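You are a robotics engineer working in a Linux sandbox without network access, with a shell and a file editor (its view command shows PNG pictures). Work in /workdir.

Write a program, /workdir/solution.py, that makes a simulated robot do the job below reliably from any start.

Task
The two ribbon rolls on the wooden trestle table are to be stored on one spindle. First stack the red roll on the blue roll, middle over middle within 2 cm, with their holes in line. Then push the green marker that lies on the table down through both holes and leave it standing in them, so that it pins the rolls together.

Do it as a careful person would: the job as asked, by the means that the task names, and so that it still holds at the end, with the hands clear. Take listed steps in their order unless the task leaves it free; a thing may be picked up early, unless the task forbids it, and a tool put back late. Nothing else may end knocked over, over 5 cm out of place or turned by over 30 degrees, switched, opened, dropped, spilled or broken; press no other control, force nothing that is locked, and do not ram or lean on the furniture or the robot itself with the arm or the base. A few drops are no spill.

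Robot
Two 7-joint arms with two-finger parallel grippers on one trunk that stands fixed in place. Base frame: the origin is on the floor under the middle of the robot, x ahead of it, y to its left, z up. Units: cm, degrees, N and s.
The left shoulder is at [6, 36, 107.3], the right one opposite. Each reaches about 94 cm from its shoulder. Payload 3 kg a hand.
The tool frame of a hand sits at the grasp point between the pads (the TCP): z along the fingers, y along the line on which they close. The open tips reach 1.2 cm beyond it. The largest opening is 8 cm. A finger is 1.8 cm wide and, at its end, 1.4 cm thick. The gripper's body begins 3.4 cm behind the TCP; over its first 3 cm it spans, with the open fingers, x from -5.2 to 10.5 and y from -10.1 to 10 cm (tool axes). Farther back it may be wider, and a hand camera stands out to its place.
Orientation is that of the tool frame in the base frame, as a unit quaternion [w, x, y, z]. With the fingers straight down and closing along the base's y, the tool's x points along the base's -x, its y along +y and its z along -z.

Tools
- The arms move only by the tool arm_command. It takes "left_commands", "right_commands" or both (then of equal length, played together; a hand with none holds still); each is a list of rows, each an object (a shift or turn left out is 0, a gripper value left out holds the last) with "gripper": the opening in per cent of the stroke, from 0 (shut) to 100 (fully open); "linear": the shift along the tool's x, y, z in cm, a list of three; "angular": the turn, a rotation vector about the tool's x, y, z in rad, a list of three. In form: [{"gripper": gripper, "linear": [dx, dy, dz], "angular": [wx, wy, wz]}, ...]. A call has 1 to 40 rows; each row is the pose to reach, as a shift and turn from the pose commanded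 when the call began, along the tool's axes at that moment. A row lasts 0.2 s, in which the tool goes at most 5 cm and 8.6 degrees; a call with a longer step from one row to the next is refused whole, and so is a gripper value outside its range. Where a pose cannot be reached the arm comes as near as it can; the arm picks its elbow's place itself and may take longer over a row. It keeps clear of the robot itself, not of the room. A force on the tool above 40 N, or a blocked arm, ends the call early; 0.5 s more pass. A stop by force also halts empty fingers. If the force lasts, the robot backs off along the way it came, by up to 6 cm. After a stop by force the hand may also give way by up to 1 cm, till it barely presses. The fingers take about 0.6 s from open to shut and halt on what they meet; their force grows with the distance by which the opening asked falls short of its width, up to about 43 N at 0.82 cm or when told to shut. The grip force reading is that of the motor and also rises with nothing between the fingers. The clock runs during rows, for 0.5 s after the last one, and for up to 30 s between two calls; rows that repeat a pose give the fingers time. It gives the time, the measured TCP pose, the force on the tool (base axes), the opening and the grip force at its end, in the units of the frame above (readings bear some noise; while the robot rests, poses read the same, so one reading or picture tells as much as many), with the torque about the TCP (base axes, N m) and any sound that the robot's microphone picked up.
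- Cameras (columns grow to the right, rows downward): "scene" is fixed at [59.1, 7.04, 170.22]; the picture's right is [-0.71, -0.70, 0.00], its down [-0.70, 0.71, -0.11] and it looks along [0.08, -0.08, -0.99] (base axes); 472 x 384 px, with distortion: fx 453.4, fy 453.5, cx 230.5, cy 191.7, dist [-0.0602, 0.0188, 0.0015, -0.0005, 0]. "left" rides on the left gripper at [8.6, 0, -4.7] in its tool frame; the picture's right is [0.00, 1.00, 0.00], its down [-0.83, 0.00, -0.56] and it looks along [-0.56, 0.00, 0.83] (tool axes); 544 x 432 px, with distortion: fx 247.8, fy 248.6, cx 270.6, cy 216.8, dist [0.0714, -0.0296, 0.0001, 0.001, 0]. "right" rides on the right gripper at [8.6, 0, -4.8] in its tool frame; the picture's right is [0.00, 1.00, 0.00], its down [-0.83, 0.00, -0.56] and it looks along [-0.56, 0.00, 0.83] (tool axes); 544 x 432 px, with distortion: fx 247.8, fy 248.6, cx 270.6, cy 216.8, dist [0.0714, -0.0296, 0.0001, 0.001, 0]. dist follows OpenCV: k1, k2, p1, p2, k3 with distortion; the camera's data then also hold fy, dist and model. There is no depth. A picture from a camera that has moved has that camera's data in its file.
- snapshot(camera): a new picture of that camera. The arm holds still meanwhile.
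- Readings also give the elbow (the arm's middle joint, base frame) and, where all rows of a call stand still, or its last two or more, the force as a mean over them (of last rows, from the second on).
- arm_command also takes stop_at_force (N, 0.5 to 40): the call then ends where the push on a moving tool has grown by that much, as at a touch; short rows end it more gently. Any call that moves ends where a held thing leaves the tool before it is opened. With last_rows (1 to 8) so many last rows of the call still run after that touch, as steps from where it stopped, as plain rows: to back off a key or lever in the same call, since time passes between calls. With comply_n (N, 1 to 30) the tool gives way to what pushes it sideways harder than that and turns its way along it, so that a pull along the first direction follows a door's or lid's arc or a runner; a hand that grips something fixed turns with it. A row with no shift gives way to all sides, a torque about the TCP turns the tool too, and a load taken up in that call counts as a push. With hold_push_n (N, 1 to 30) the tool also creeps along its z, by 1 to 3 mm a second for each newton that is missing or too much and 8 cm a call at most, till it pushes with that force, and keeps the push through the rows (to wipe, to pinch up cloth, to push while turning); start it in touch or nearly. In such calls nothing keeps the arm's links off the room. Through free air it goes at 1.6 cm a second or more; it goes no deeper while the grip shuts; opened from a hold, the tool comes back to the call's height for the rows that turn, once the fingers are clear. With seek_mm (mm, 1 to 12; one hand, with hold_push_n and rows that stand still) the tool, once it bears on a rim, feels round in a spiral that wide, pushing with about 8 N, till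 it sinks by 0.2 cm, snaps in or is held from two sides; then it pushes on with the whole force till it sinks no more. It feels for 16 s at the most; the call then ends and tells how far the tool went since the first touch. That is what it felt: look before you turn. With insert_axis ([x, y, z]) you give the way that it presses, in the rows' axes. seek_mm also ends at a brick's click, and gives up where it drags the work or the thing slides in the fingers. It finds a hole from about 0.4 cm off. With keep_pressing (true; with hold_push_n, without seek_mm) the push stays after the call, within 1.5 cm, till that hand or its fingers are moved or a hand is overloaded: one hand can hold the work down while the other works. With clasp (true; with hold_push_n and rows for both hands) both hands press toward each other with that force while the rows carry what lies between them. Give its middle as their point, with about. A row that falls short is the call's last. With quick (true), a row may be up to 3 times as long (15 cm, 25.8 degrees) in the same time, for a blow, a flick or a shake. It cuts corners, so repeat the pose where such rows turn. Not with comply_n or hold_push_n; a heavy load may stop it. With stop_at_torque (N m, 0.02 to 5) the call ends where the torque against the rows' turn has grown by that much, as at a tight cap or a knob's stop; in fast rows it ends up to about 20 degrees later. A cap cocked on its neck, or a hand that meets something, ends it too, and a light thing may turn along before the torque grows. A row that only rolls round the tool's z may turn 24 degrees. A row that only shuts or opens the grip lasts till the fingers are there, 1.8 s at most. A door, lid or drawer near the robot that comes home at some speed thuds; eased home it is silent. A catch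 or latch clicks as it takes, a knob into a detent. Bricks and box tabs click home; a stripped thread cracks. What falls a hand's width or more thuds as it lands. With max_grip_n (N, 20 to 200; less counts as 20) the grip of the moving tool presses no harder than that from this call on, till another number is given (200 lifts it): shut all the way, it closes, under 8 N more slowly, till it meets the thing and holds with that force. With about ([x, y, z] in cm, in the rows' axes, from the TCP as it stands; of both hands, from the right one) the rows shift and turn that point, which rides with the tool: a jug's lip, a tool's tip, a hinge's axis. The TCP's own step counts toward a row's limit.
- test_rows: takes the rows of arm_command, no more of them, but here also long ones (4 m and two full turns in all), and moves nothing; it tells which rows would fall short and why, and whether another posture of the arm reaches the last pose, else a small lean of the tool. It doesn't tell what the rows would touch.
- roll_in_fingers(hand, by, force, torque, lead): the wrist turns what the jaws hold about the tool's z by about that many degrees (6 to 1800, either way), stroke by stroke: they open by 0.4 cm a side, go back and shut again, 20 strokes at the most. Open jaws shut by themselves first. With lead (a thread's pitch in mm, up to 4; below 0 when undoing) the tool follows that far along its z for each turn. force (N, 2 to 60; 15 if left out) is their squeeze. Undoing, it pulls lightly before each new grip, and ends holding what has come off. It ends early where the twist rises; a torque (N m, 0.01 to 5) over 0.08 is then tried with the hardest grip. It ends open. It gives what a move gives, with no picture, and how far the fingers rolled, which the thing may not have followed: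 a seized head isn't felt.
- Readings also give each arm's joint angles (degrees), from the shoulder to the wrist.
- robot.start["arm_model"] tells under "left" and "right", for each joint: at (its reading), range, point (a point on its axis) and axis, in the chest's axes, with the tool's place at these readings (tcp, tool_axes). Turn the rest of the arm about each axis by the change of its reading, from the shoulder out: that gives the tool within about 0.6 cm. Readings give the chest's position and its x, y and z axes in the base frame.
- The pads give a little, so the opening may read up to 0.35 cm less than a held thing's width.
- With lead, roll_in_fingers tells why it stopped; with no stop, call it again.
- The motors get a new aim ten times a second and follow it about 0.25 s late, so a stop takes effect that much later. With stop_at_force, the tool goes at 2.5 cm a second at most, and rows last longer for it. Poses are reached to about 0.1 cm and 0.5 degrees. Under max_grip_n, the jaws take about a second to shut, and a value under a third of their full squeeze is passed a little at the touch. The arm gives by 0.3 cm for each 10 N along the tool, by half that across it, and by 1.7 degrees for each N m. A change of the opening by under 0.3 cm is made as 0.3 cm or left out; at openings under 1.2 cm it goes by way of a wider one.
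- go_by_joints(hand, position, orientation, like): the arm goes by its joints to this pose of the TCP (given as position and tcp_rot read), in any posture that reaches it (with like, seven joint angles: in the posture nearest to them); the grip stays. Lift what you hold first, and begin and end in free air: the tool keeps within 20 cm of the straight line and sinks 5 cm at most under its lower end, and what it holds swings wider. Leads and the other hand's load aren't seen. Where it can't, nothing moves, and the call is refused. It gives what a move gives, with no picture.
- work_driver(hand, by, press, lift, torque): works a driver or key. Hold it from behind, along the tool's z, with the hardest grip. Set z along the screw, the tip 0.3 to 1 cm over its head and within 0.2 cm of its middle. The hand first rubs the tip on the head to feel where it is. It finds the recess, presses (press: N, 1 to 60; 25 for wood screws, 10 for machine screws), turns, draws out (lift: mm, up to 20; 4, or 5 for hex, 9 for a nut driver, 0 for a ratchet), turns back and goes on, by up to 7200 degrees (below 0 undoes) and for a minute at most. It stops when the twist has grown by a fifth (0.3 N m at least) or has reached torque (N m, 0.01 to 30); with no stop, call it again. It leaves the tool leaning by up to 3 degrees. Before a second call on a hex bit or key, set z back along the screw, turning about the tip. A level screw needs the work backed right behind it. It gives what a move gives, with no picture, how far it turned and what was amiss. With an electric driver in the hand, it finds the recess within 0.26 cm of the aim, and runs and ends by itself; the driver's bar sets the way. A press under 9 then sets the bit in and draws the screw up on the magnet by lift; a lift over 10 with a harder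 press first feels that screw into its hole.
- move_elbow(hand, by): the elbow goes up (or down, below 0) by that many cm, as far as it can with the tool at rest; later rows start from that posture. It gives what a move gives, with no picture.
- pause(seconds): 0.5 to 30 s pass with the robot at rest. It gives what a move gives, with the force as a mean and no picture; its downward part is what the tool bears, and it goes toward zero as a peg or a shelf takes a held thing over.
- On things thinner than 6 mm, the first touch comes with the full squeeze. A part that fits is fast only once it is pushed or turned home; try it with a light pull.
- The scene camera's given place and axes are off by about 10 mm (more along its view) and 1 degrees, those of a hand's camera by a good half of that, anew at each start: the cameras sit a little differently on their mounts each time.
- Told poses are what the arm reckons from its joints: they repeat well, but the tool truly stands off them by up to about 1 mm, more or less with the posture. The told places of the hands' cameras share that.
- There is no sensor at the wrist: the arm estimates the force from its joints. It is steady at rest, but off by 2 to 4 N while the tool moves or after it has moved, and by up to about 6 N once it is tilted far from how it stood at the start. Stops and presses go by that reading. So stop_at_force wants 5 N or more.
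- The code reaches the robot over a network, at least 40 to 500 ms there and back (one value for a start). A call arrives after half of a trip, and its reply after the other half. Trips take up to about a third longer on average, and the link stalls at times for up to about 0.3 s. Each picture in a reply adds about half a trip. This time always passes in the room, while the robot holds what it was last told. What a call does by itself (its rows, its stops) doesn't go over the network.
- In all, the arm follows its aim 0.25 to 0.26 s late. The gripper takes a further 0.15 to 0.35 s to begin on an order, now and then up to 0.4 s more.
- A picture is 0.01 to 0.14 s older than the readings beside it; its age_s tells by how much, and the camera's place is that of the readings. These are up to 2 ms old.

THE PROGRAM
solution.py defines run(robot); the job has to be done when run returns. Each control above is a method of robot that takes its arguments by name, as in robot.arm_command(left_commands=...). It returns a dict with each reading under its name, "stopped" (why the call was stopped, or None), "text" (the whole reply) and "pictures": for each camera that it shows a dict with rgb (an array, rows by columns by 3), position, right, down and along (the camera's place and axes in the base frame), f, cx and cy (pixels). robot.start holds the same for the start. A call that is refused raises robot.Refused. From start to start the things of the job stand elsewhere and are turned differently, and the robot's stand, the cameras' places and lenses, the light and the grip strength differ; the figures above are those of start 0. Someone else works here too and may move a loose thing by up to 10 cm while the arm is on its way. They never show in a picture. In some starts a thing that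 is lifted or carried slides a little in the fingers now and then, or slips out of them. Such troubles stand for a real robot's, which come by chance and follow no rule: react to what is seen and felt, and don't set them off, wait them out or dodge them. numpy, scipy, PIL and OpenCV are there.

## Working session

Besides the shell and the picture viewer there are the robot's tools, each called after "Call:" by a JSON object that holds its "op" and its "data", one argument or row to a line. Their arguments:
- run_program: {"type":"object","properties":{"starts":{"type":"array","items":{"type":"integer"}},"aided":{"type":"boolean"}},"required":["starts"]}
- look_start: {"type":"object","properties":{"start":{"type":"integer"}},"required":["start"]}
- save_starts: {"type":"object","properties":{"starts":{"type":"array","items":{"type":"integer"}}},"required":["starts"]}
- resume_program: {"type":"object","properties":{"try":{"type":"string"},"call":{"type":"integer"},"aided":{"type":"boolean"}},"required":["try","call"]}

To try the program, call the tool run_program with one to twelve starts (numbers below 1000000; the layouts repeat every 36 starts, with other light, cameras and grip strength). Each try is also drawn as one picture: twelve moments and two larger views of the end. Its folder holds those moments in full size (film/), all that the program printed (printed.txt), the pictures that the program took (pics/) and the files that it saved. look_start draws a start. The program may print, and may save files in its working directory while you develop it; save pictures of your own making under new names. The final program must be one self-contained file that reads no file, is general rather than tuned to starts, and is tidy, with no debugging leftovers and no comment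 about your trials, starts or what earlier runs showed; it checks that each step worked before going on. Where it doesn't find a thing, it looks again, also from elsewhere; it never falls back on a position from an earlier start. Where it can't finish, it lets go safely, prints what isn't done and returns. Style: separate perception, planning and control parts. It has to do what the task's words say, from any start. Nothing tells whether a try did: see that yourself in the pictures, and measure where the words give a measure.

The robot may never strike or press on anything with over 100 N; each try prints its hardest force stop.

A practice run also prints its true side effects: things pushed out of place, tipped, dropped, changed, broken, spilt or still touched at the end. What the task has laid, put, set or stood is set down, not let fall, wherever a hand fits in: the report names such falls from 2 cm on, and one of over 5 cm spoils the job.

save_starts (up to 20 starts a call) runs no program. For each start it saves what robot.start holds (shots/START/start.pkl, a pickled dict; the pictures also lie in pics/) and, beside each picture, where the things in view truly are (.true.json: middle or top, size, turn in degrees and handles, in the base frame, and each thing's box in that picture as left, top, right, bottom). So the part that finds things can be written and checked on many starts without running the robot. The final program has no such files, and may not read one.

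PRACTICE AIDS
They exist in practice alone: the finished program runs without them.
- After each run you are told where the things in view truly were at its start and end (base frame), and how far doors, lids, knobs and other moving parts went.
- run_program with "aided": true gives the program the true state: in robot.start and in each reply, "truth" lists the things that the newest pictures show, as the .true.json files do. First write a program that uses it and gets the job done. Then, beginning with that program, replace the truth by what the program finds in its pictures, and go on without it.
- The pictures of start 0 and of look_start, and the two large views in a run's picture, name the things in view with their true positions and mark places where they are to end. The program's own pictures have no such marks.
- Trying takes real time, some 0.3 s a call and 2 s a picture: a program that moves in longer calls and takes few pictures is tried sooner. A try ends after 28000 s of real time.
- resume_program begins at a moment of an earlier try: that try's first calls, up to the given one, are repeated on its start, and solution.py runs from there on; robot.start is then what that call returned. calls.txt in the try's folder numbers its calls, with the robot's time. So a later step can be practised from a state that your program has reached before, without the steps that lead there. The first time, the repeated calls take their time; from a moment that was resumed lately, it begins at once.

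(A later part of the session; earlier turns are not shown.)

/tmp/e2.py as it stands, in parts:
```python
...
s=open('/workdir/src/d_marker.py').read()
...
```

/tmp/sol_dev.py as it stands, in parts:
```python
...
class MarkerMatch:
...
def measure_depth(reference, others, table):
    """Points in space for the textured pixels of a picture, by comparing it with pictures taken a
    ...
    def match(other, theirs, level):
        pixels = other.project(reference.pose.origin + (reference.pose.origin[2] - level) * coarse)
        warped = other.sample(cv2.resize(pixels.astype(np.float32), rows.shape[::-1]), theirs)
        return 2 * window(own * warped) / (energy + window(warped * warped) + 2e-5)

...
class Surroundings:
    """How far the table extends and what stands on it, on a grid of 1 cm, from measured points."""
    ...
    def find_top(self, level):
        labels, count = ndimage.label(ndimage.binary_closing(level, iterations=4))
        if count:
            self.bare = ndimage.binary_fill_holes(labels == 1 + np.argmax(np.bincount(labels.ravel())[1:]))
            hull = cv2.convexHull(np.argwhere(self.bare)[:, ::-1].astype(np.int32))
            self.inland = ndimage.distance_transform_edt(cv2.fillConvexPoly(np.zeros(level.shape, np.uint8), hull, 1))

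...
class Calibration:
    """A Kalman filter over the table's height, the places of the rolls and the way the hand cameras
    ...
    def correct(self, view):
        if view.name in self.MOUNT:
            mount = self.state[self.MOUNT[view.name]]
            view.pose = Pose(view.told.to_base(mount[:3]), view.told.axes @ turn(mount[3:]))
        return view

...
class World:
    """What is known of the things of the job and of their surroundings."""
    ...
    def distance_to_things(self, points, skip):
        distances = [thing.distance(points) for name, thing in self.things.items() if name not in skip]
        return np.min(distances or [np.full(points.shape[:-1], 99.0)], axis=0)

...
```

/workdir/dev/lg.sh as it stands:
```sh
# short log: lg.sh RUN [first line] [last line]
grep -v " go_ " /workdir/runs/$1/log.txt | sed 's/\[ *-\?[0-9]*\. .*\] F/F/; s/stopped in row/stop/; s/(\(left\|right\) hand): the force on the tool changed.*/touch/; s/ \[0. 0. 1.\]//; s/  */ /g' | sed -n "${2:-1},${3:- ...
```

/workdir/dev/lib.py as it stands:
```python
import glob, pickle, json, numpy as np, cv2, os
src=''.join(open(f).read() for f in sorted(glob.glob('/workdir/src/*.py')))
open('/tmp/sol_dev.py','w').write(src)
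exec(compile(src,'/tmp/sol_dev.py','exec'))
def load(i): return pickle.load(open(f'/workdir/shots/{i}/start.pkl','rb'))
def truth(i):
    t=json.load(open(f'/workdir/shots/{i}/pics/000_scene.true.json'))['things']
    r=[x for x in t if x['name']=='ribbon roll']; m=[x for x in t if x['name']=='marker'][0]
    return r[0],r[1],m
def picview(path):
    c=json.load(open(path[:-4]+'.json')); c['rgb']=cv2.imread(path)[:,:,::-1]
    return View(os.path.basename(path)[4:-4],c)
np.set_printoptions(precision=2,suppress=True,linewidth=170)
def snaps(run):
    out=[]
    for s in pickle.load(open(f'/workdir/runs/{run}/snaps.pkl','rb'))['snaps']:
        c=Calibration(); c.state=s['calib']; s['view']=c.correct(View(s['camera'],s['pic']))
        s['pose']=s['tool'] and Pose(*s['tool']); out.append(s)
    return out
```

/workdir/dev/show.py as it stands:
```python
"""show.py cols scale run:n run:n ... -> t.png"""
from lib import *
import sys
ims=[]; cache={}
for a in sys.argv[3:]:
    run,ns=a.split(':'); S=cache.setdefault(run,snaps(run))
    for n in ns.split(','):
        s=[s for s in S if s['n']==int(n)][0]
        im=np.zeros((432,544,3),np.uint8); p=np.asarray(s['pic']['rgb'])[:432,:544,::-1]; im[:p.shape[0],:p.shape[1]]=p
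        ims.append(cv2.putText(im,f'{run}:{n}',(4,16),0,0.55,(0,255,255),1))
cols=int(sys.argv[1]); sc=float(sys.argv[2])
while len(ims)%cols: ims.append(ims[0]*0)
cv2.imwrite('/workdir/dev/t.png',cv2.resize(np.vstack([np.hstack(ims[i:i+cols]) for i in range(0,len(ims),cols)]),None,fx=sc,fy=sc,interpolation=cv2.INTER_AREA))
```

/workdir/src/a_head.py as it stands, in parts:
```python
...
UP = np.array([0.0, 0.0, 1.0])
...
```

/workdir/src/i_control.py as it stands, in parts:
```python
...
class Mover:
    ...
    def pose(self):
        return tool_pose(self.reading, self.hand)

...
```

```bash
cd /workdir; f() { sh dev/lg.sh $1 | grep -v "find_standing\| arm " | awk '/search -> Marker/{s=$NF" "s; next} {print $0, s; s=""}' | cut -c1-150; }; echo == 22; f 010_start22 | awk '/fetch marker ->/{f=1} f' | head -48; echo == 23;  f 010_start23 | tail -16; echo == 27; f 010_start27 | grep "plan_grasp\|lay_down\|find_held_roll" | head -9
```

```text
== 22
 fetch marker -> None  
 lower -> None  
75 snap right [([76.3, -29.1, 79.6], -172.0, 0), ([76.2, -29.0, 77.2], -136.0, 0), ([73.3, -21.3, 79.3], 9.0, 24)] 
 find_leaning_marker Roll([ 76.28 -29.09 80.82]) 76.00 -> Marker([ 73.34 -21.18 79.28] [ 0.06 -0.93 0.37])  0.68 0.54 0.24 0.21 
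 sight right marker 30 -> Marker([ 73.34 -21.18 79.28] [ 0.06 -0.93 0.37])  
 search marker -> None  
 plan_grasp marker right -> Option(right [ 73.09 -16.92 77.59] z[ 0.03 -0.54 -0.84] q[ 28. 47. -7. 79. -28. 69. -57.] c0.3)  
78 snap right [([76.3, -29.1, 79.6], -172.0, 0), ([76.2, -29.0, 77.2], -136.0, 0), ([73.3, -21.3, 79.3], 9.0, 24)] 
 find_leaning_marker Roll([ 76.28 -29.09 80.82]) 76.00 -> Marker([ 73.34 -21.04 79.28] [ 0.08 -0.92 0.37])  0.89 0.74 0.23 0.22 
 sight right marker -> Marker([ 73.34 -21.04 79.28] [ 0.08 -0.92 0.37])  
80 snap right [([76.3, -29.1, 79.6], -172.0, 0), ([76.2, -29.0, 77.2], -136.0, 0), ([73.3, -21.3, 79.3], 9.0, 24)] 
 find_leaning_marker Roll([ 76.28 -29.09 80.82]) 76.00 -> Marker([ 73.32 -20.97 79.28] [ 0.1 -0.92 0.37])  0.87 0.72 0.02 0.03 
 sight right marker -> Marker([ 73.32 -20.97 79.28] [ 0.1 -0.92 0.37])  
 lower -> -0.02  
85 snap right [([76.3, -29.1, 79.6], -172.0, 0), ([76.2, -29.0, 77.2], -136.0, 0), ([73.4, -21.3, 79.3], 10.0, 24)] 
 find_held_marker Marker([ 73.35 -20.97 79.28] [ 0.09 -0.92 0.37]) 1 -> Marker([ 73.12 -18.6 76.9 ] [ 0.1 -0.93 -0.35])  0.47 
 !! fetch the marker slipped out of the fingers 
89 snap right [([76.3, -29.1, 79.6], -172.0, 0), ([76.2, -29.0, 77.2], -136.0, 0), ([70.5, -20.6, 76.7], 164.0, 120)] 
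 sight right marker 30 -> Marker([ 70.45 -20.59 76.71] [-0.28 -0.96 0. ])  0.15 0.14 
 search marker -> None  
 plan_grasp marker right -> Option(right [ 70.9 -19.05 77.6 ] z[-0.15 -0.52 -0.84] q[ 25. 47. -5. 76. -22. 79. -44.] c0.6)  
92 snap right [([76.3, -29.1, 79.6], -172.0, 0), ([76.2, -29.0, 77.2], -136.0, 0), ([70.5, -20.6, 76.7], 164.0, 120)] 
 sight right marker -> Marker([ 70.48 -20.59 76.71] [-0.28 -0.96 -0. ])  0.20 0.22 
94 snap right [([76.3, -29.1, 79.6], -172.0, 0), ([76.2, -29.0, 77.2], -136.0, 0), ([70.5, -20.6, 76.7], 164.0, 120)] 
 find_leaning_marker Roll([ 76.28 -29.09 80.82]) 76.00 -> None  0.15 0.17 0.03 0.04 
 find_leaning_marker Roll([ 76.22 -29.01 78.42]) 76.00 -> None  0.19 0.21 
 sight right marker -> None  
 find_leaning_marker Roll([ 76.28 -29.09 80.82]) 76.00 -> None  0.15 0.17 0.03 0.04 
 find_leaning_marker Roll([ 76.22 -29.01 78.42]) 76.00 -> None  0.19 0.21 
 sight right marker -> None  
 !! fetch the marker is not where it was 
97 snap right [([76.3, -29.1, 79.6], -172.0, 0), ([76.2, -29.0, 77.2], -136.0, 0), ([70.5, -20.6, 76.7], 164.0, 120)] 
 sight right marker 30 -> Marker([ 70.53 -20.48 76.71] [-0.28 -0.96 0. ])  0.15 0.17 
 search marker -> None  
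 plan_grasp marker right -> Option(right [ 70.98 -18.95 77.6 ] z[-0.15 -0.52 -0.84] q[ 25. 48. -5. 75. -22. 79. -44.] c0.6)  
100 snap right [([76.3, -29.1, 79.6], -172.0, 0), ([76.2, -29.0, 77.2], -136.0, 0), ([70.5, -20.6, 76.7], 164.0, 120)] 
 sight right marker -> Marker([ 70.47 -20.58 76.71] [-0.28 -0.96 -0. ])  0.21 0.23 
102 snap right [([76.3, -29.1, 79.6], -172.0, 0), ([76.2, -29.0, 77.2], -136.0, 0), ([70.5, -20.6, 76.7], 164.0, 120)] 
 find_leaning_marker Roll([ 76.28 -29.09 80.82]) 76.00 -> None  0.18 0.17 0.05 0.05 
 find_leaning_marker Roll([ 76.22 -29.01 78.42]) 76.00 -> None  0.20 0.21 
 sight right marker -> None  
 find_leaning_marker Roll([ 76.28 -29.09 80.82]) 76.00 -> None  0.18 0.17 0.05 0.05 
 find_leaning_marker Roll([ 76.22 -29.01 78.42]) 76.00 -> None  0.20 0.21 
 sight right marker -> None  
 !! fetch the marker is not where it was 
105 snap right [([76.3, -29.1, 79.6], -172.0, 0), ([76.2, -29.0, 77.2], -136.0, 0), ([70.5, -20.6, 76.7], 164.0, 120)] 
 sight right marker 30 -> Marker([ 70.5 -20.49 76.71] [-0.28 -0.96 -0. ])  0.15 0.14 
 search marker -> None  
== 23
 !! fetch the marker is not where it was 
176 snap right [([87.8, -0.9, 79.6], -158.0, 0), ([87.7, -0.8, 77.2], -114.0, 0), ([65.5, -7.9, 76.7], -82.0, 0)] 
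 sight right marker 30 -> Marker([65.7 -7.9 76.75] [-0.99 -0.14 0. ])  0.00 0.00 
 search marker -> None  
 plan_grasp marker right -> Option(right [67.28 -7.67 77.64] z[-0.54 -0.08 -0.84] q[ 22. 63. 2. 46. 7. 103. 14.] c1.5)  
179 snap right [([87.8, -0.9, 79.6], -158.0, 0), ([87.7, -0.8, 77.2], -114.0, 0), ([65.5, -7.9, 76.7], -82.0, 0)] 
 sight right marker -> Marker([65.63 -7.92 76.75] [-0.99 -0.14 0. ])  0.00 0.00 
181 snap right [([87.8, -0.9, 79.6], -158.0, 0), ([87.7, -0.8, 77.2], -114.0, 0), ([65.5, -7.9, 76.7], -82.0, 0)] 
 find_leaning_marker Roll([87.82 -0.86 80.84]) 76.04 -> None  0.10 0.10 0.00 0.00 
 find_leaning_marker Roll([87.68 -0.74 78.43]) 76.04 -> None  0.10 0.10 
 sight right marker -> None  
 find_leaning_marker Roll([87.82 -0.86 80.84]) 76.04 -> None  0.10 0.10 0.00 0.00 
 find_leaning_marker Roll([87.68 -0.74 78.43]) 76.04 -> None  0.10 0.10 
 sight right marker -> None  
 !! fetch the marker is not where it was 
calib 76.03909709788213 [-0.09 0.06 0.21 0. 0.01 0. 0.34 -0.36 1.18 0.01 -0. 0. ] 
== 27
 plan_grasp red left -> Option(left [62.99 8.09 77.94] z[ 0.43 -0.25 -0.87] q[ 19. 26. 7. 128. -4. -4. -182.] c0.1)  
 find_held_roll Roll([63.15 8.04 78.33]) -> Roll([63.12 7.98 78.41] [0. 0. 1.])  
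 lay_down -> None  
 plan_grasp red left -> Option(left [70.38 6.64 77.93] z[ 0.43 -0.25 -0.87] q[ 16. 35. 8. 112. -5. 4. -183.] c0.0)  
 find_held_roll Roll([70.5 6.57 78.33] [-0. -0. 1.]) -> Roll([70.48 6.51 78.36])  
 lay_down -> None  
 plan_grasp red left -> Option(left [70.48 6.56 77.93] z[ 0.43 -0.25 -0.87] q[ 16. 35. 8. 112. -5. 4. -183.] c0.0)  
 find_held_roll Roll([70.62 6.5 78.33]) -> Roll([70.59 6.47 78.35] [ 0. -0. 1.])  
 lay_down -> None  
```

```bash
cd /workdir/dev; python3 show.py 3 0.9 010_start22:85,94 010_start23:181 010_start19:135 010_start27:24,16; cp t.png t1.png; cat t_map.py; python3 t_map.py 010_start19 010_start27
```

```text
from lib import *
import sys
ims=[]
for run in sys.argv[1:]:
    d=pickle.load(open(f'/workdir/runs/{run}/snaps.pkl','rb'))
    h,inl=d['room'],d['inland']
    im=cv2.applyColorMap(np.clip(h*7,0,255).astype(np.uint8),cv2.COLORMAP_TURBO); im[h==0]=0; im[(h==0)&(inl>0)]=(70,70,70); im[(h==0)&(inl>=6)]=(110,110,110)
    im=cv2.resize(im,None,fx=3,fy=3,interpolation=cv2.INTER_NEAREST)
    for k,(p,a) in d['snaps'][3]['things'].items():
        c={'red':(0,0,255),'blue':(255,0,0),'marker':(0,255,0)}[k]; f=lambda q:(int((q[1]+130)*3),int(q[0]*3))
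        cv2.line(im,f(p-7*a),f(p+7*a),c,3) if k=='marker' else cv2.circle(im,f(p),10,c,2)
    im=np.ascontiguousarray(im[60:,90:620][::-1,::-1]); cv2.putText(im,run,(5,15),0,0.5,(255,255,255)); ims.append(im)
cols=min(3,len(ims))
while len(ims)%cols: ims.append(ims[0]*0)
cv2.imwrite('t.png',np.vstack([np.hstack(ims[i:i+cols]) for i in range(0,len(ims),cols)]))Traceback (most recent call last):
  File "/workdir/dev/show.py", line 8, in <module>
    s=[s for s in S if s['n']==int(n)][0]
      ~~~~~~~~~~~~~~~~~~~~~~~~~~~~~~~~^^^
IndexError: list index out of range
```

View /workdir/dev/t1.png

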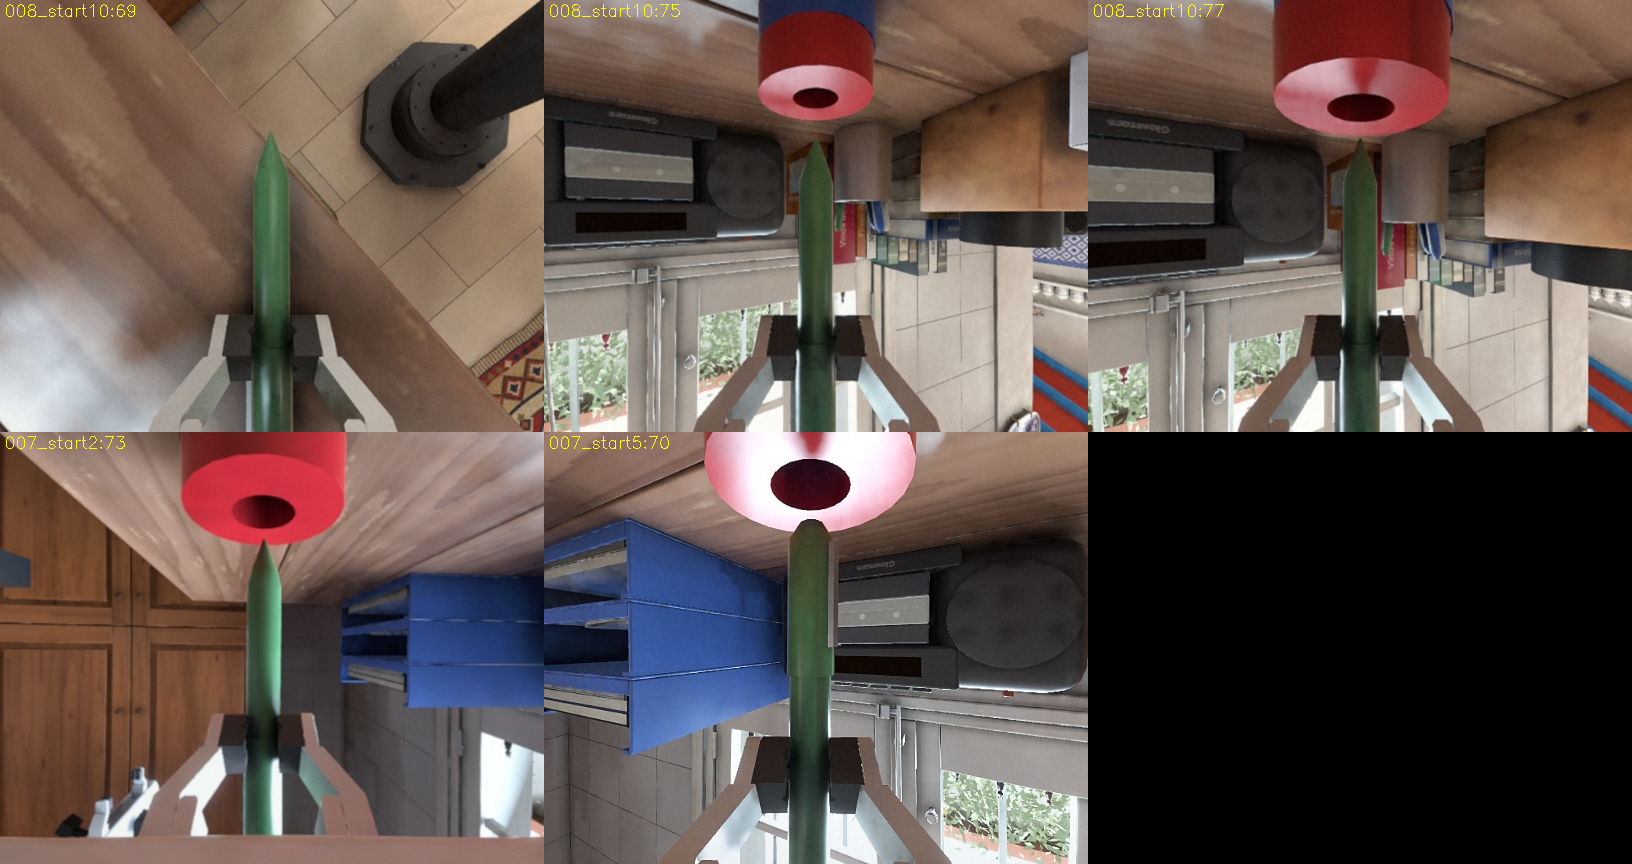

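View /workdir/dev/t.png

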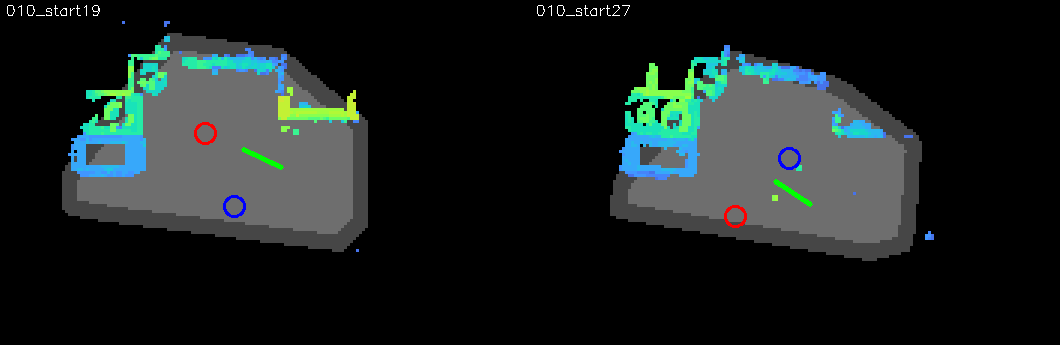

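```bash
cd /workdir/dev; python3 show.py 3 0.9 010_start22:85,94 010_start23:181; cp t.png t1.png; cat > mk_clouds.py <<'E'
"""depth clouds of every logged survey -> /tmp/clouds/RUN_k.pkl"""
from lib import *
import sys,re
os.makedirs('/tmp/clouds',exist_ok=True)
for d in sorted(sum([glob.glob(f'/workdir/runs/{a}*') for a in sys.argv[1:]],[])):
    run=os.path.basename(d)
    if not os.path.exists(d+'/snaps.pkl') or os.path.exists(f'/tmp/clouds/{run}.pkl'): continue
    S=snaps(run); ns=[]; ends=[]
    for l in open(d+'/log.txt'):
        m=re.match(r'(\d+) snap',l)
        if m: ns.append(int(m[1]))
        if l.strip().startswith('survey') and '->' in l: ends.append(len(ns))
    out=[]
    for e in ends[:2]:
        c=Calibration(); c.state=S[min(e,len(S)-1)]['calib']; V=[c.correct(s['view']) for s in S[e-9:e]]
        out.append(dict(things=S[min(e,len(S)-1)]['things'],table=c.table,eyes=[v.pose.origin for v in V[1:-1]],clouds=[[x.astype(np.float32) for x in measure_depth(v,(a,b),c.table)] for a,v,b in zip(V,V[1:],V[2:])]))
    pickle.dump(out,open(f'/tmp/clouds/{run}.pkl','wb'))
E
(python3 mk_clouds.py 007 009 010 & python3 mk_clouds.py 008 006; wait); ls /tmp/clouds | wc -l; du -sh /tmp/clouds
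```

```text
31
365M	/tmp/clouds
```

View /workdir/dev/t1.png

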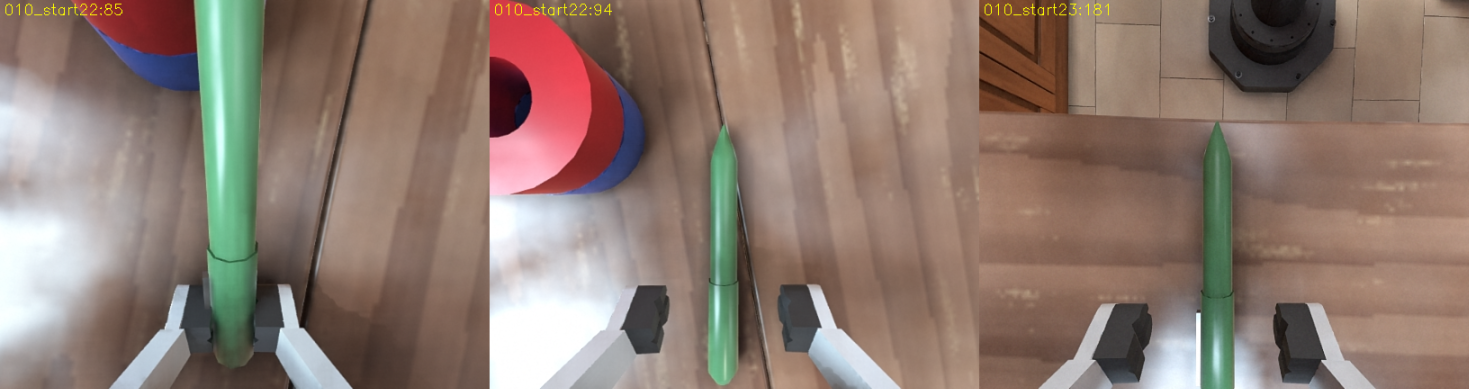

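```bash
cd /workdir/dev; cat > t_ghost.py <<'E'
from lib import *
import sys
SH=Surroundings.SHAPE
def hist(p,a,level): return np.histogramdd(np.column_stack([p[:,:2]-Surroundings.CORNER,p[:,2]-level+0.5]),SH,[(0,s) for s in SH],weights=a)[0].astype(np.float32)
res={}
for f in sorted(glob.glob('/tmp/clouds/*.pkl')):
    run=os.path.basename(f)[:-4]
    for k,s in enumerate(pickle.load(open(f,'rb'))):
        w=World(); w.things={n:(Marker if n=='marker' else Roll)(*v) for n,v in s['things'].items()}
        allp=np.concatenate([c[0] for c in s['clouds']]); level=np.median(allp[np.abs(allp[:,2]-76)<2.5,2])
        H=[];F=[]
        for (p,a),eye in zip(s['clouds'],s['eyes']):
            o=(w.distance_to_things(p-1.5*UP,())>1.5)|(p[:,2]<77)
            H.append(hist(p[o],a[o],level))
            fr=np.zeros(SH,np.float32); p,a=p[::3],3*a[::3]
            for z in range(4,30):
                m=p[:,2]<level+z-3; t=((eye[2]-level-z)/(eye[2]-p[m,2]))
                q=eye[:2]+t[:,None]*(p[m,:2]-eye[:2])-Surroundings.CORNER
                i=np.floor(q).astype(int); ok=((i>=0)&(i<SH[:2])).all(1)
                fr[:,:,z]=np.bincount(i[ok,0]*SH[1]+i[ok,1],(a[m]*t*t)[ok],SH[0]*SH[1]).reshape(SH[:2])
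            F.append(fr)
        res[f'{run[:3]}_{run[9:]}.{k}']=dict(cov=sum(H).astype(np.float16)[:,:,:32],votes=sum((27*ndimage.uniform_filter(h,3)>0.3).astype(np.uint8) for h in H)[:,:,:32],free=sum(F).astype(np.float16)[:,:,:32],things=s['things'])
pickle.dump(res,open('/tmp/ghost.pkl','wb'))
E
python3 t_ghost.py; cat > t_ghost2.py <<'E'
from lib import *
res=pickle.load(open('/tmp/ghost.pkl','rb'))
for run,r in res.items():
    cov=r['cov'].astype(np.float32); free=r['free'].astype(np.float32)
    solid=(cov>0.15)&(27*ndimage.uniform_filter(cov,3)>2.5); top=solid[:,:,0].copy(); solid[:,:,:4]=False
    s=Surroundings(); s.find_top(top)
    lab,n=ndimage.label(solid,np.ones((3,3,3)))
    for l in range(1,n+1):
        m=lab==l; c=np.argwhere(m).mean(0); xy=c[:2]+s.CORNER
        if m.sum()<40 and s.inland[int(c[0]),int(c[1])]>0 and xy[0]<94 and xy[1]<22:
            print(run,xy.round(),round(c[2]),'cells',m.sum(),'area',round(float(cov[m].sum()),1),'votes',r['votes'][m].max(),'free',round(float(free[m].sum()),1),'table below',top[m.any(2)].mean().round(1))
E
python3 t_ghost2.py
```

```text
006_1.0 [ 91. -18.] 11 cells 5 area 2.9 votes 1 free 25.9 table below 1.0
006_9.0 [ 54. -36.] 4 cells 2 area 0.6 votes 1 free 5.7 table below 1.0
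006_9.0 [ 59. -39.] 4 cells 5 area 2.3 votes 1 free 15.8 table below 1.0
006_9.0 [ 67. -44.] 4 cells 1 area 0.5 votes 1 free 3.4 table below 1.0
006_9.0 [ 72. -20.] 18 cells 4 area 1.9 votes 1 free 22.5 table below 1.0
006_9.0 [ 83. -26.] 8 cells 3 area 1.1 votes 2 free 16.1 table below 1.0
006_9.0 [ 88. -36.] 4 cells 1 area 0.3 votes 3 free 0.0 table below 0.0
006_9.1 [62.  5.] 10 cells 6 area 3.8 votes 1 free 40.9 table below 1.0
006_9.1 [64.  7.] 14 cells 4 area 2.1 votes 1 free 20.6 table below 1.0
006_9.1 [ 75. -48.] 11 cells 5 area 3.0 votes 1 free 7.8 table below 1.0
006_9.1 [ 87. -36.] 4 cells 1 area 0.2 votes 3 free 0.5 table below 1.0
007_0.0 [ 52. -30.] 4 cells 1 area 0.4 votes 1 free 0.0 table below 0.0
007_0.0 [ 62. -40.] 4 cells 1 area 0.7 votes 1 free 3.2 table below 1.0
007_0.0 [ 88. -20.] 15 cells 4 area 2.7 votes 1 free 18.2 table below 1.0
007_2.0 [ 53. -43.] 4 cells 6 area 3.2 votes 1 free 19.6 table below 1.0
007_2.0 [ 56. -32.] 4 cells 1 area 0.6 votes 1 free 5.7 table below 1.0
007_2.0 [ 71. -28.] 17 cells 5 area 3.0 votes 1 free 25.6 table below 1.0
007_2.0 [ 74. -55.] 4 cells 6 area 4.6 votes 2 free 0.0 table below 0.5
007_2.0 [ 88. -50.] 4 cells 3 area 0.7 votes 3 free 0.0 table below 1.0
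007_2.0 [ 88. -50.] 9 cells 7 area 3.8 votes 2 free 0.0 table below 0.5
007_2.0 [ 88. -42.] 4 cells 2 area 0.5 votes 4 free 0.4 table below 1.0
007_2.0 [ 90. -32.] 4 cells 2 area 1.4 votes 4 free 2.2 table below 1.0
007_24.0 [ 78. -10.] 14 cells 5 area 2.7 votes 1 free 28.6 table below 1.0
007_26.0 [ 50. -80.] 14 cells 8 area 4.8 votes 2 free 0.0 table below 0.0
007_26.0 [ 62. -80.] 13 cells 4 area 4.1 votes 2 free 0.0 table below 1.0
007_26.0 [ 68. -85.] 5 cells 10 area 3.3 votes 3 free 0.2 table below 0.8
007_26.0 [ 80. -40.] 24 cells 4 area 2.6 votes 1 free 21.3 table below 1.0
007_26.0 [ 83. -31.] 19 cells 7 area 4.0 votes 1 free 18.8 table below 0.6
007_26.0 [83. -6.] 8 cells 3 area 2.7 votes 1 free 0.0 table below 1.0
007_26.0 [ 91. -52.] 4 cells 7 area 3.7 votes 1 free 3.2 table below 1.0
007_26.0 [ 94. -62.] 4 cells 2 area 0.7 votes 4 free 0.1 table below 1.0
007_26.0 [ 94. -62.] 8 cells 5 area 2.4 votes 2 free 5.3 table below 0.7
007_3.0 [ 80. -23.] 9 cells 3 area 1.0 votes 1 free 21.9 table below 1.0
007_3.0 [ 80. -13.] 14 cells 7 area 4.3 votes 1 free 53.7 table below 1.0
007_3.0 [ 81. -37.] 4 cells 1 area 0.4 votes 1 free 5.9 table below 1.0
007_3.0 [ 90. -20.] 18 cells 6 area 3.9 votes 1 free 33.7 table below 0.3
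007_3.0 [ 91. -17.] 13 cells 5 area 3.2 votes 1 free 36.6 table below 0.0
007_3.1 [71.  7.] 14 cells 6 area 4.7 votes 1 free 45.7 table below 1.0
007_3.1 [ 81. -43.] 13 cells 1 area 0.6 votes 2 free 0.3 table below 1.0
007_3.1 [ 84. -48.] 6 cells 1 area 0.2 votes 2 free 0.0 table below 0.0
007_32.0 [ 64. -78.] 5 cells 10 area 6.7 votes 5 free 0.8 table below 0.8
007_32.0 [ 77. -87.] 4 cells 14 area 8.5 votes 3 free 6.8 table below 0.8
007_32.0 [ 88. -34.] 19 cells 6 area 2.8 votes 1 free 18.0 table below 0.0
007_32.0 [ 93. -37.] 15 cells 23 area 25.9 votes 4 free 4.8 table below 0.1
007_5.0 [ 69. -30.] 4 cells 1 area 0.3 votes 1 free 3.7 table below 1.0
007_5.0 [ 74. -22.] 16 cells 4 area 2.7 votes 1 free 21.6 table below 1.0
007_5.0 [ 87. -20.] 16 cells 5 area 4.3 votes 1 free 19.3 table below 1.0
007_8.0 [ 60. -33.] 4 cells 2 area 1.1 votes 1 free 7.7 table below 1.0
007_8.0 [ 61. -22.] 4 cells 2 area 0.3 votes 1 free 14.8 table below 1.0
007_8.0 [ 66. -44.] 11 cells 8 area 4.2 votes 1 free 0.0 table below 1.0
007_8.0 [ 66. -37.] 4 cells 2 area 0.5 votes 1 free 11.6 table below 1.0
008_11.0 [ 60. -12.] 4 cells 2 area 0.7 votes 1 free 16.3 table below 1.0
008_11.0 [ 61. -23.] 4 cells 1 area 0.2 votes 1 free 5.9 table below 1.0
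008_11.0 [ 66. -24.] 4 cells 2 area 0.5 votes 1 free 11.1 table below 1.0
008_11.0 [ 70. -20.] 18 cells 2 area 1.5 votes 1 free 7.7 table below 1.0
008_11.0 [ 71. -25.] 4 cells 1 area 0.2 votes 1 free 5.5 table below 1.0
008_11.0 [ 75. -26.] 4 cells 1 area 0.2 votes 1 free 5.4 table below 1.0
008_11.0 [ 78. -28.] 4 cells 2 area 0.6 votes 1 free 11.1 table below 1.0
008_11.0 [ 80. -29.] 4 cells 2 area 0.7 votes 1 free 9.2 table below 1.0
008_13.0 [ 61. -30.] 4 cells 1 area 0.3 votes 1 free 4.5 table below 1.0
008_13.0 [ 72. -36.] 4 cells 1 area 0.7 votes 1 free 6.6 table below 1.0
008_13.0 [ 90. -42.] 4 cells 1 area 0.3 votes 1 free 0.0 table below 1.0
008_13.0 [ 90. -32.] 4 cells 2 area 0.9 votes 6 free 0.0 table below 0.5
008_14.0 [ 56. -32.] 4 cells 3 area 1.3 votes 1 free 13.2 table below 0.7
008_14.0 [ 56. -22.] 4 cells 2 area 0.7 votes 1 free 17.3 table below 1.0
008_14.0 [ 61. -36.] 4 cells 2 area 1.1 votes 1 free 11.3 table below 1.0
008_14.0 [ 63. -44.] 10 cells 3 area 1.5 votes 1 free 0.0 table below 1.0
008_14.0 [ 65. -37.] 16 cells 8 area 3.5 votes 2 free 0.0 table below 1.0
008_14.0 [ 66. -26.] 4 cells 1 area 0.3 votes 1 free 8.0 table below 1.0
008_14.0 [ 73. -16.] 16 cells 4 area 3.0 votes 1 free 23.5 table below 1.0
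008_14.0 [ 90. -25.] 4 cells 1 area 0.2 votes 3 free 0.0 table below 1.0
008_15.0 [ 57. -15.] 4 cells 1 area 0.2 votes 1 free 6.1 table below 1.0
008_15.0 [ 59. -24.] 4 cells 2 area 0.8 votes 1 free 11.5 table below 1.0
008_15.0 [ 93. -30.] 8 cells 12 area 8.5 votes 2 free 0.0 table below 0.8
008_15.0 [ 93. -29.] 4 cells 1 area 0.3 votes 1 free 0.0 table below 1.0
008_15.0 [93. -0.] 4 cells 2 area 0.8 votes 2 free 4.0 table below 1.0
008_15.1 [58. 18.] 4 cells 2 area 0.6 votes 1 free 13.1 table below 1.0
008_15.1 [63. 21.] 9 cells 1 area 0.3 votes 1 free 6.6 table below 1.0
008_15.1 [65. 12.] 15 cells 12 area 7.8 votes 1 free 91.6 table below 1.0
008_15.1 [ 93. -15.] 4 cells 1 area 0.3 votes 4 free 0.0 table below 1.0
008_16.0 [ 57. -33.] 5 cells 7 area 3.4 votes 1 free 21.3 table below 1.0
008_16.0 [ 58. -21.] 4 cells 1 area 0.4 votes 1 free 5.2 table below 1.0
008_16.0 [ 58. -13.] 4 cells 1 area 0.8 votes 1 free 7.1 table below 1.0
008_16.0 [ 64. -24.] 4 cells 2 area 0.5 votes 1 free 11.5 table below 1.0
008_16.0 [ 74. -28.] 4 cells 2 area 0.7 votes 1 free 11.7 table below 1.0
008_16.0 [ 75. -16.] 10 cells 2 area 2.3 votes 1 free 13.3 table below 1.0
008_16.0 [ 78. -29.] 4 cells 6 area 3.2 votes 1 free 37.0 table below 1.0
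008_16.0 [ 86. -12.] 17 cells 2 area 1.4 votes 1 free 8.8 table below 1.0
008_16.0 [ 86. -10.] 12 cells 5 area 3.0 votes 1 free 29.9 table below 1.0
008_16.0 [ 92. -29.] 4 cells 2 area 0.7 votes 5 free 1.3 table below 0.5
008_16.0 [ 92. -19.] 4 cells 1 area 0.2 votes 6 free 0.4 table below 0.0
008_16.0 [ 93. -26.] 4 cells 1 area 0.3 votes 4 free 0.0 table below 0.0
008_17.0 [ 82. -48.] 4 cells 1 area 0.7 votes 2 free 0.8 table below 0.0
008_17.0 [ 91. -39.] 13 cells 18 area 22.7 votes 4 free 3.9 table below 0.5
008_17.1 [64.  8.] 15 cells 5 area 3.4 votes 1 free 28.4 table below 1.0
008_17.1 [64. -3.] 14 cells 5 area 3.1 votes 1 free 21.7 table below 1.0
008_17.1 [ 92. -41.] 4 cells 1 area 0.2 votes 5 free 0.0 table below 0.0
008_18.0 [ 68. -32.] 4 cells 3 area 1.0 votes 1 free 9.8 table below 1.0
008_18.0 [ 71. -17.] 17 cells 3 area 1.2 votes 1 free 13.4 table below 1.0
008_18.0 [89. -8.] 16 cells 3 area 2.9 votes 1 free 13.0 table below 1.0
008_4.0 [ 59. -34.] 7 cells 7 area 3.0 votes 1 free 18.6 table below 1.0
008_4.0 [ 59. -12.] 4 cells 5 area 1.9 votes 1 free 43.1 table below 1.0
008_4.0 [ 59. -22.] 4 cells 1 area 0.4 votes 1 free 5.6 table below 1.0
008_4.0 [ 64. -24.] 4 cells 2 area 1.0 votes 1 free 10.9 table below 1.0
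008_4.0 [ 75. -16.] 10 cells 3 area 0.9 votes 1 free 20.9 table below 1.0
008_4.0 [ 86. -11.] 12 cells 4 area 2.6 votes 1 free 24.9 table below 1.0
008_4.0 [ 85. -10.] 18 cells 1 area 0.8 votes 1 free 6.9 table below 1.0
008_4.0 [ 87. -20.] 8 cells 6 area 2.5 votes 3 free 19.4 table below 0.8
008_4.0 [ 93. -23.] 4 cells 11 area 7.4 votes 6 free 3.3 table below 0.7
008_4.0 [ 92. -18.] 13 cells 17 area 10.8 votes 1 free 2.7 table below 0.7
008_4.0 [ 92. -29.] 4 cells 1 area 0.3 votes 2 free 0.0 table below 1.0
008_4.1 [62. 19.] 9 cells 13 area 8.2 votes 1 free 87.9 table below 1.0
008_4.1 [63.  9.] 14 cells 5 area 4.0 votes 1 free 36.6 table below 0.4
008_4.1 [78. 10.] 18 cells 6 area 2.8 votes 1 free 34.5 table below 1.0
008_4.1 [ 93. -28.] 4 cells 3 area 0.8 votes 3 free 0.1 table below 1.0
008_6.0 [ 54. -31.] 4 cells 3 area 1.6 votes 1 free 0.0 table below 0.7
008_6.0 [ 60. -17.] 16 cells 4 area 3.3 votes 1 free 0.0 table below 1.0
008_6.0 [71. -4.] 20 cells 7 area 4.9 votes 1 free 26.6 table below 1.0
008_6.0 [ 92. -24.] 4 cells 1 area 0.5 votes 4 free 0.0 table below 0.0
008_6.1 [66.  2.] 15 cells 5 area 4.3 votes 1 free 37.2 table below 1.0
008_6.1 [66. 14.] 9 cells 5 area 2.1 votes 1 free 34.2 table below 1.0
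008_6.1 [80.  2.] 18 cells 4 area 3.0 votes 1 free 23.2 table below 1.0
008_6.1 [ 91. -29.] 4 cells 1 area 0.4 votes 4 free 0.0 table below 0.0
008_7.0 [ 60. -42.] 4 cells 3 area 1.8 votes 1 free 9.3 table below 1.0
008_7.0 [ 80. -16.] 14 cells 6 area 2.9 votes 1 free 44.7 table below 0.5
008_7.0 [ 80. -39.] 4 cells 1 area 0.6 votes 1 free 5.1 table below 1.0
008_7.0 [ 82. -52.] 7 cells 5 area 3.0 votes 2 free 3.3 table below 0.4
008_7.0 [ 90. -16.] 20 cells 3 area 2.6 votes 1 free 15.0 table below 1.0
008_7.1 [ 81. -51.] 10 cells 5 area 2.3 votes 1 free 0.3 table below 1.0
008_7.1 [88. 14.] 4 cells 2 area 0.8 votes 1 free 15.2 table below 1.0
008_7.1 [ 94. -36.] 4 cells 2 area 0.7 votes 6 free 0.5 table below 1.0
008_7.1 [ 93. -33.] 4 cells 1 area 0.2 votes 5 free 1.1 table below 1.0
009_12.0 [ 60. -21.] 4 cells 1 area 0.2 votes 1 free 5.6 table below 1.0
009_12.0 [ 60. -10.] 4 cells 2 area 0.9 votes 1 free 16.9 table below 1.0
009_12.0 [ 66. -23.] 4 cells 1 area 0.2 votes 1 free 5.9 table below 1.0
009_12.0 [87. -2.] 20 cells 5 area 4.0 votes 1 free 17.4 table below 1.0
009_12.1 [63. 18.] 9 cells 9 area 4.3 votes 1 free 66.7 table below 1.0
009_12.1 [64.  8.] 13 cells 4 area 4.9 votes 1 free 27.8 table below 0.8
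009_19.0 [ 56. -30.] 4 cells 2 area 0.5 votes 1 free 0.0 table below 0.0
009_19.0 [ 83. -48.] 4 cells 5 area 2.0 votes 1 free 0.2 table below 0.0
009_19.0 [ 92. -19.] 16 cells 5 area 4.8 votes 1 free 20.2 table below 1.0
009_20.0 [ 84. -11.] 12 cells 6 area 5.6 votes 1 free 22.9 table below 1.0
009_20.0 [ 92. -12.] 4 cells 10 area 7.9 votes 5 free 0.5 table below 0.5
009_20.0 [ 92. -17.] 11 cells 1 area 0.3 votes 1 free 0.0 table below 0.0
009_21.0 [ 64. -17.] 4 cells 1 area 0.5 votes 1 free 8.6 table below 1.0
009_21.0 [ 93. -37.] 4 cells 11 area 4.5 votes 5 free 0.0 table below 0.5
009_21.0 [ 92. -33.] 4 cells 2 area 0.6 votes 3 free 0.2 table below 0.5
009_21.0 [ 92. -20.] 4 cells 2 area 0.5 votes 4 free 0.3 table below 0.0
009_21.1 [74. 10.] 16 cells 4 area 2.3 votes 1 free 22.7 table below 1.0
009_21.1 [79. 18.] 12 cells 6 area 2.8 votes 1 free 42.2 table below 1.0
010_19.0 [ 90. -23.] 13 cells 6 area 3.0 votes 1 free 17.9 table below 1.0
010_19.0 [ 92. -19.] 16 cells 5 area 4.7 votes 1 free 19.2 table below 1.0
010_21.0 [78. -9.] 4 cells 1 area 0.2 votes 1 free 6.5 table below 1.0
010_21.0 [ 92. -26.] 4 cells 2 area 0.7 votes 2 free 4.3 table below 0.5
010_21.0 [ 93. -36.] 4 cells 9 area 5.4 votes 6 free 0.0 table below 0.4
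010_21.1 [ 90. -25.] 4 cells 1 area 0.3 votes 4 free 0.4 table below 1.0
010_21.1 [ 92. -23.] 4 cells 2 area 0.6 votes 4 free 0.4 table below 1.0
010_22.0 [63.  7.] 9 cells 1 area 0.4 votes 1 free 7.0 table below 1.0
010_22.0 [71. 20.] 4 cells 2 area 0.5 votes 1 free 11.1 table below 1.0
010_22.0 [ 86. -52.] 4 cells 1 area 0.2 votes 2 free 0.0 table below 0.0
010_22.0 [ 86. -49.] 4 cells 1 area 0.3 votes 1 free 0.0 table below 0.0
010_23.0 [ 54. -24.] 4 cells 2 area 0.7 votes 1 free 0.0 table below 0.0
010_23.0 [61. -9.] 4 cells 1 area 0.3 votes 1 free 8.2 table below 1.0
010_23.0 [ 81. -24.] 4 cells 2 area 0.5 votes 1 free 11.4 table below 1.0
010_23.1 [66. 20.] 14 cells 3 area 2.7 votes 1 free 14.7 table below 1.0
010_23.1 [68. 10.] 13 cells 1 area 0.4 votes 1 free 3.6 table below 1.0
010_23.1 [79. 22.] 14 cells 9 area 5.5 votes 1 free 57.9 table below 1.0
010_27.0 [68. -6.] 16 cells 10 area 6.2 votes 1 free 77.4 table below 1.0
010_27.0 [ 70. -32.] 4 cells 1 area 0.2 votes 1 free 5.7 table below 1.0
010_27.0 [ 79. -14.] 12 cells 5 area 2.7 votes 1 free 32.9 table below 0.8
010_27.0 [ 89. -50.] 4 cells 3 area 0.7 votes 2 free 0.0 table below 0.3
010_27.0 [ 90. -42.] 4 cells 2 area 1.1 votes 2 free 0.0 table below 0.5
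010_27.0 [ 90. -39.] 4 cells 2 area 0.7 votes 2 free 0.9 table below 0.5
```

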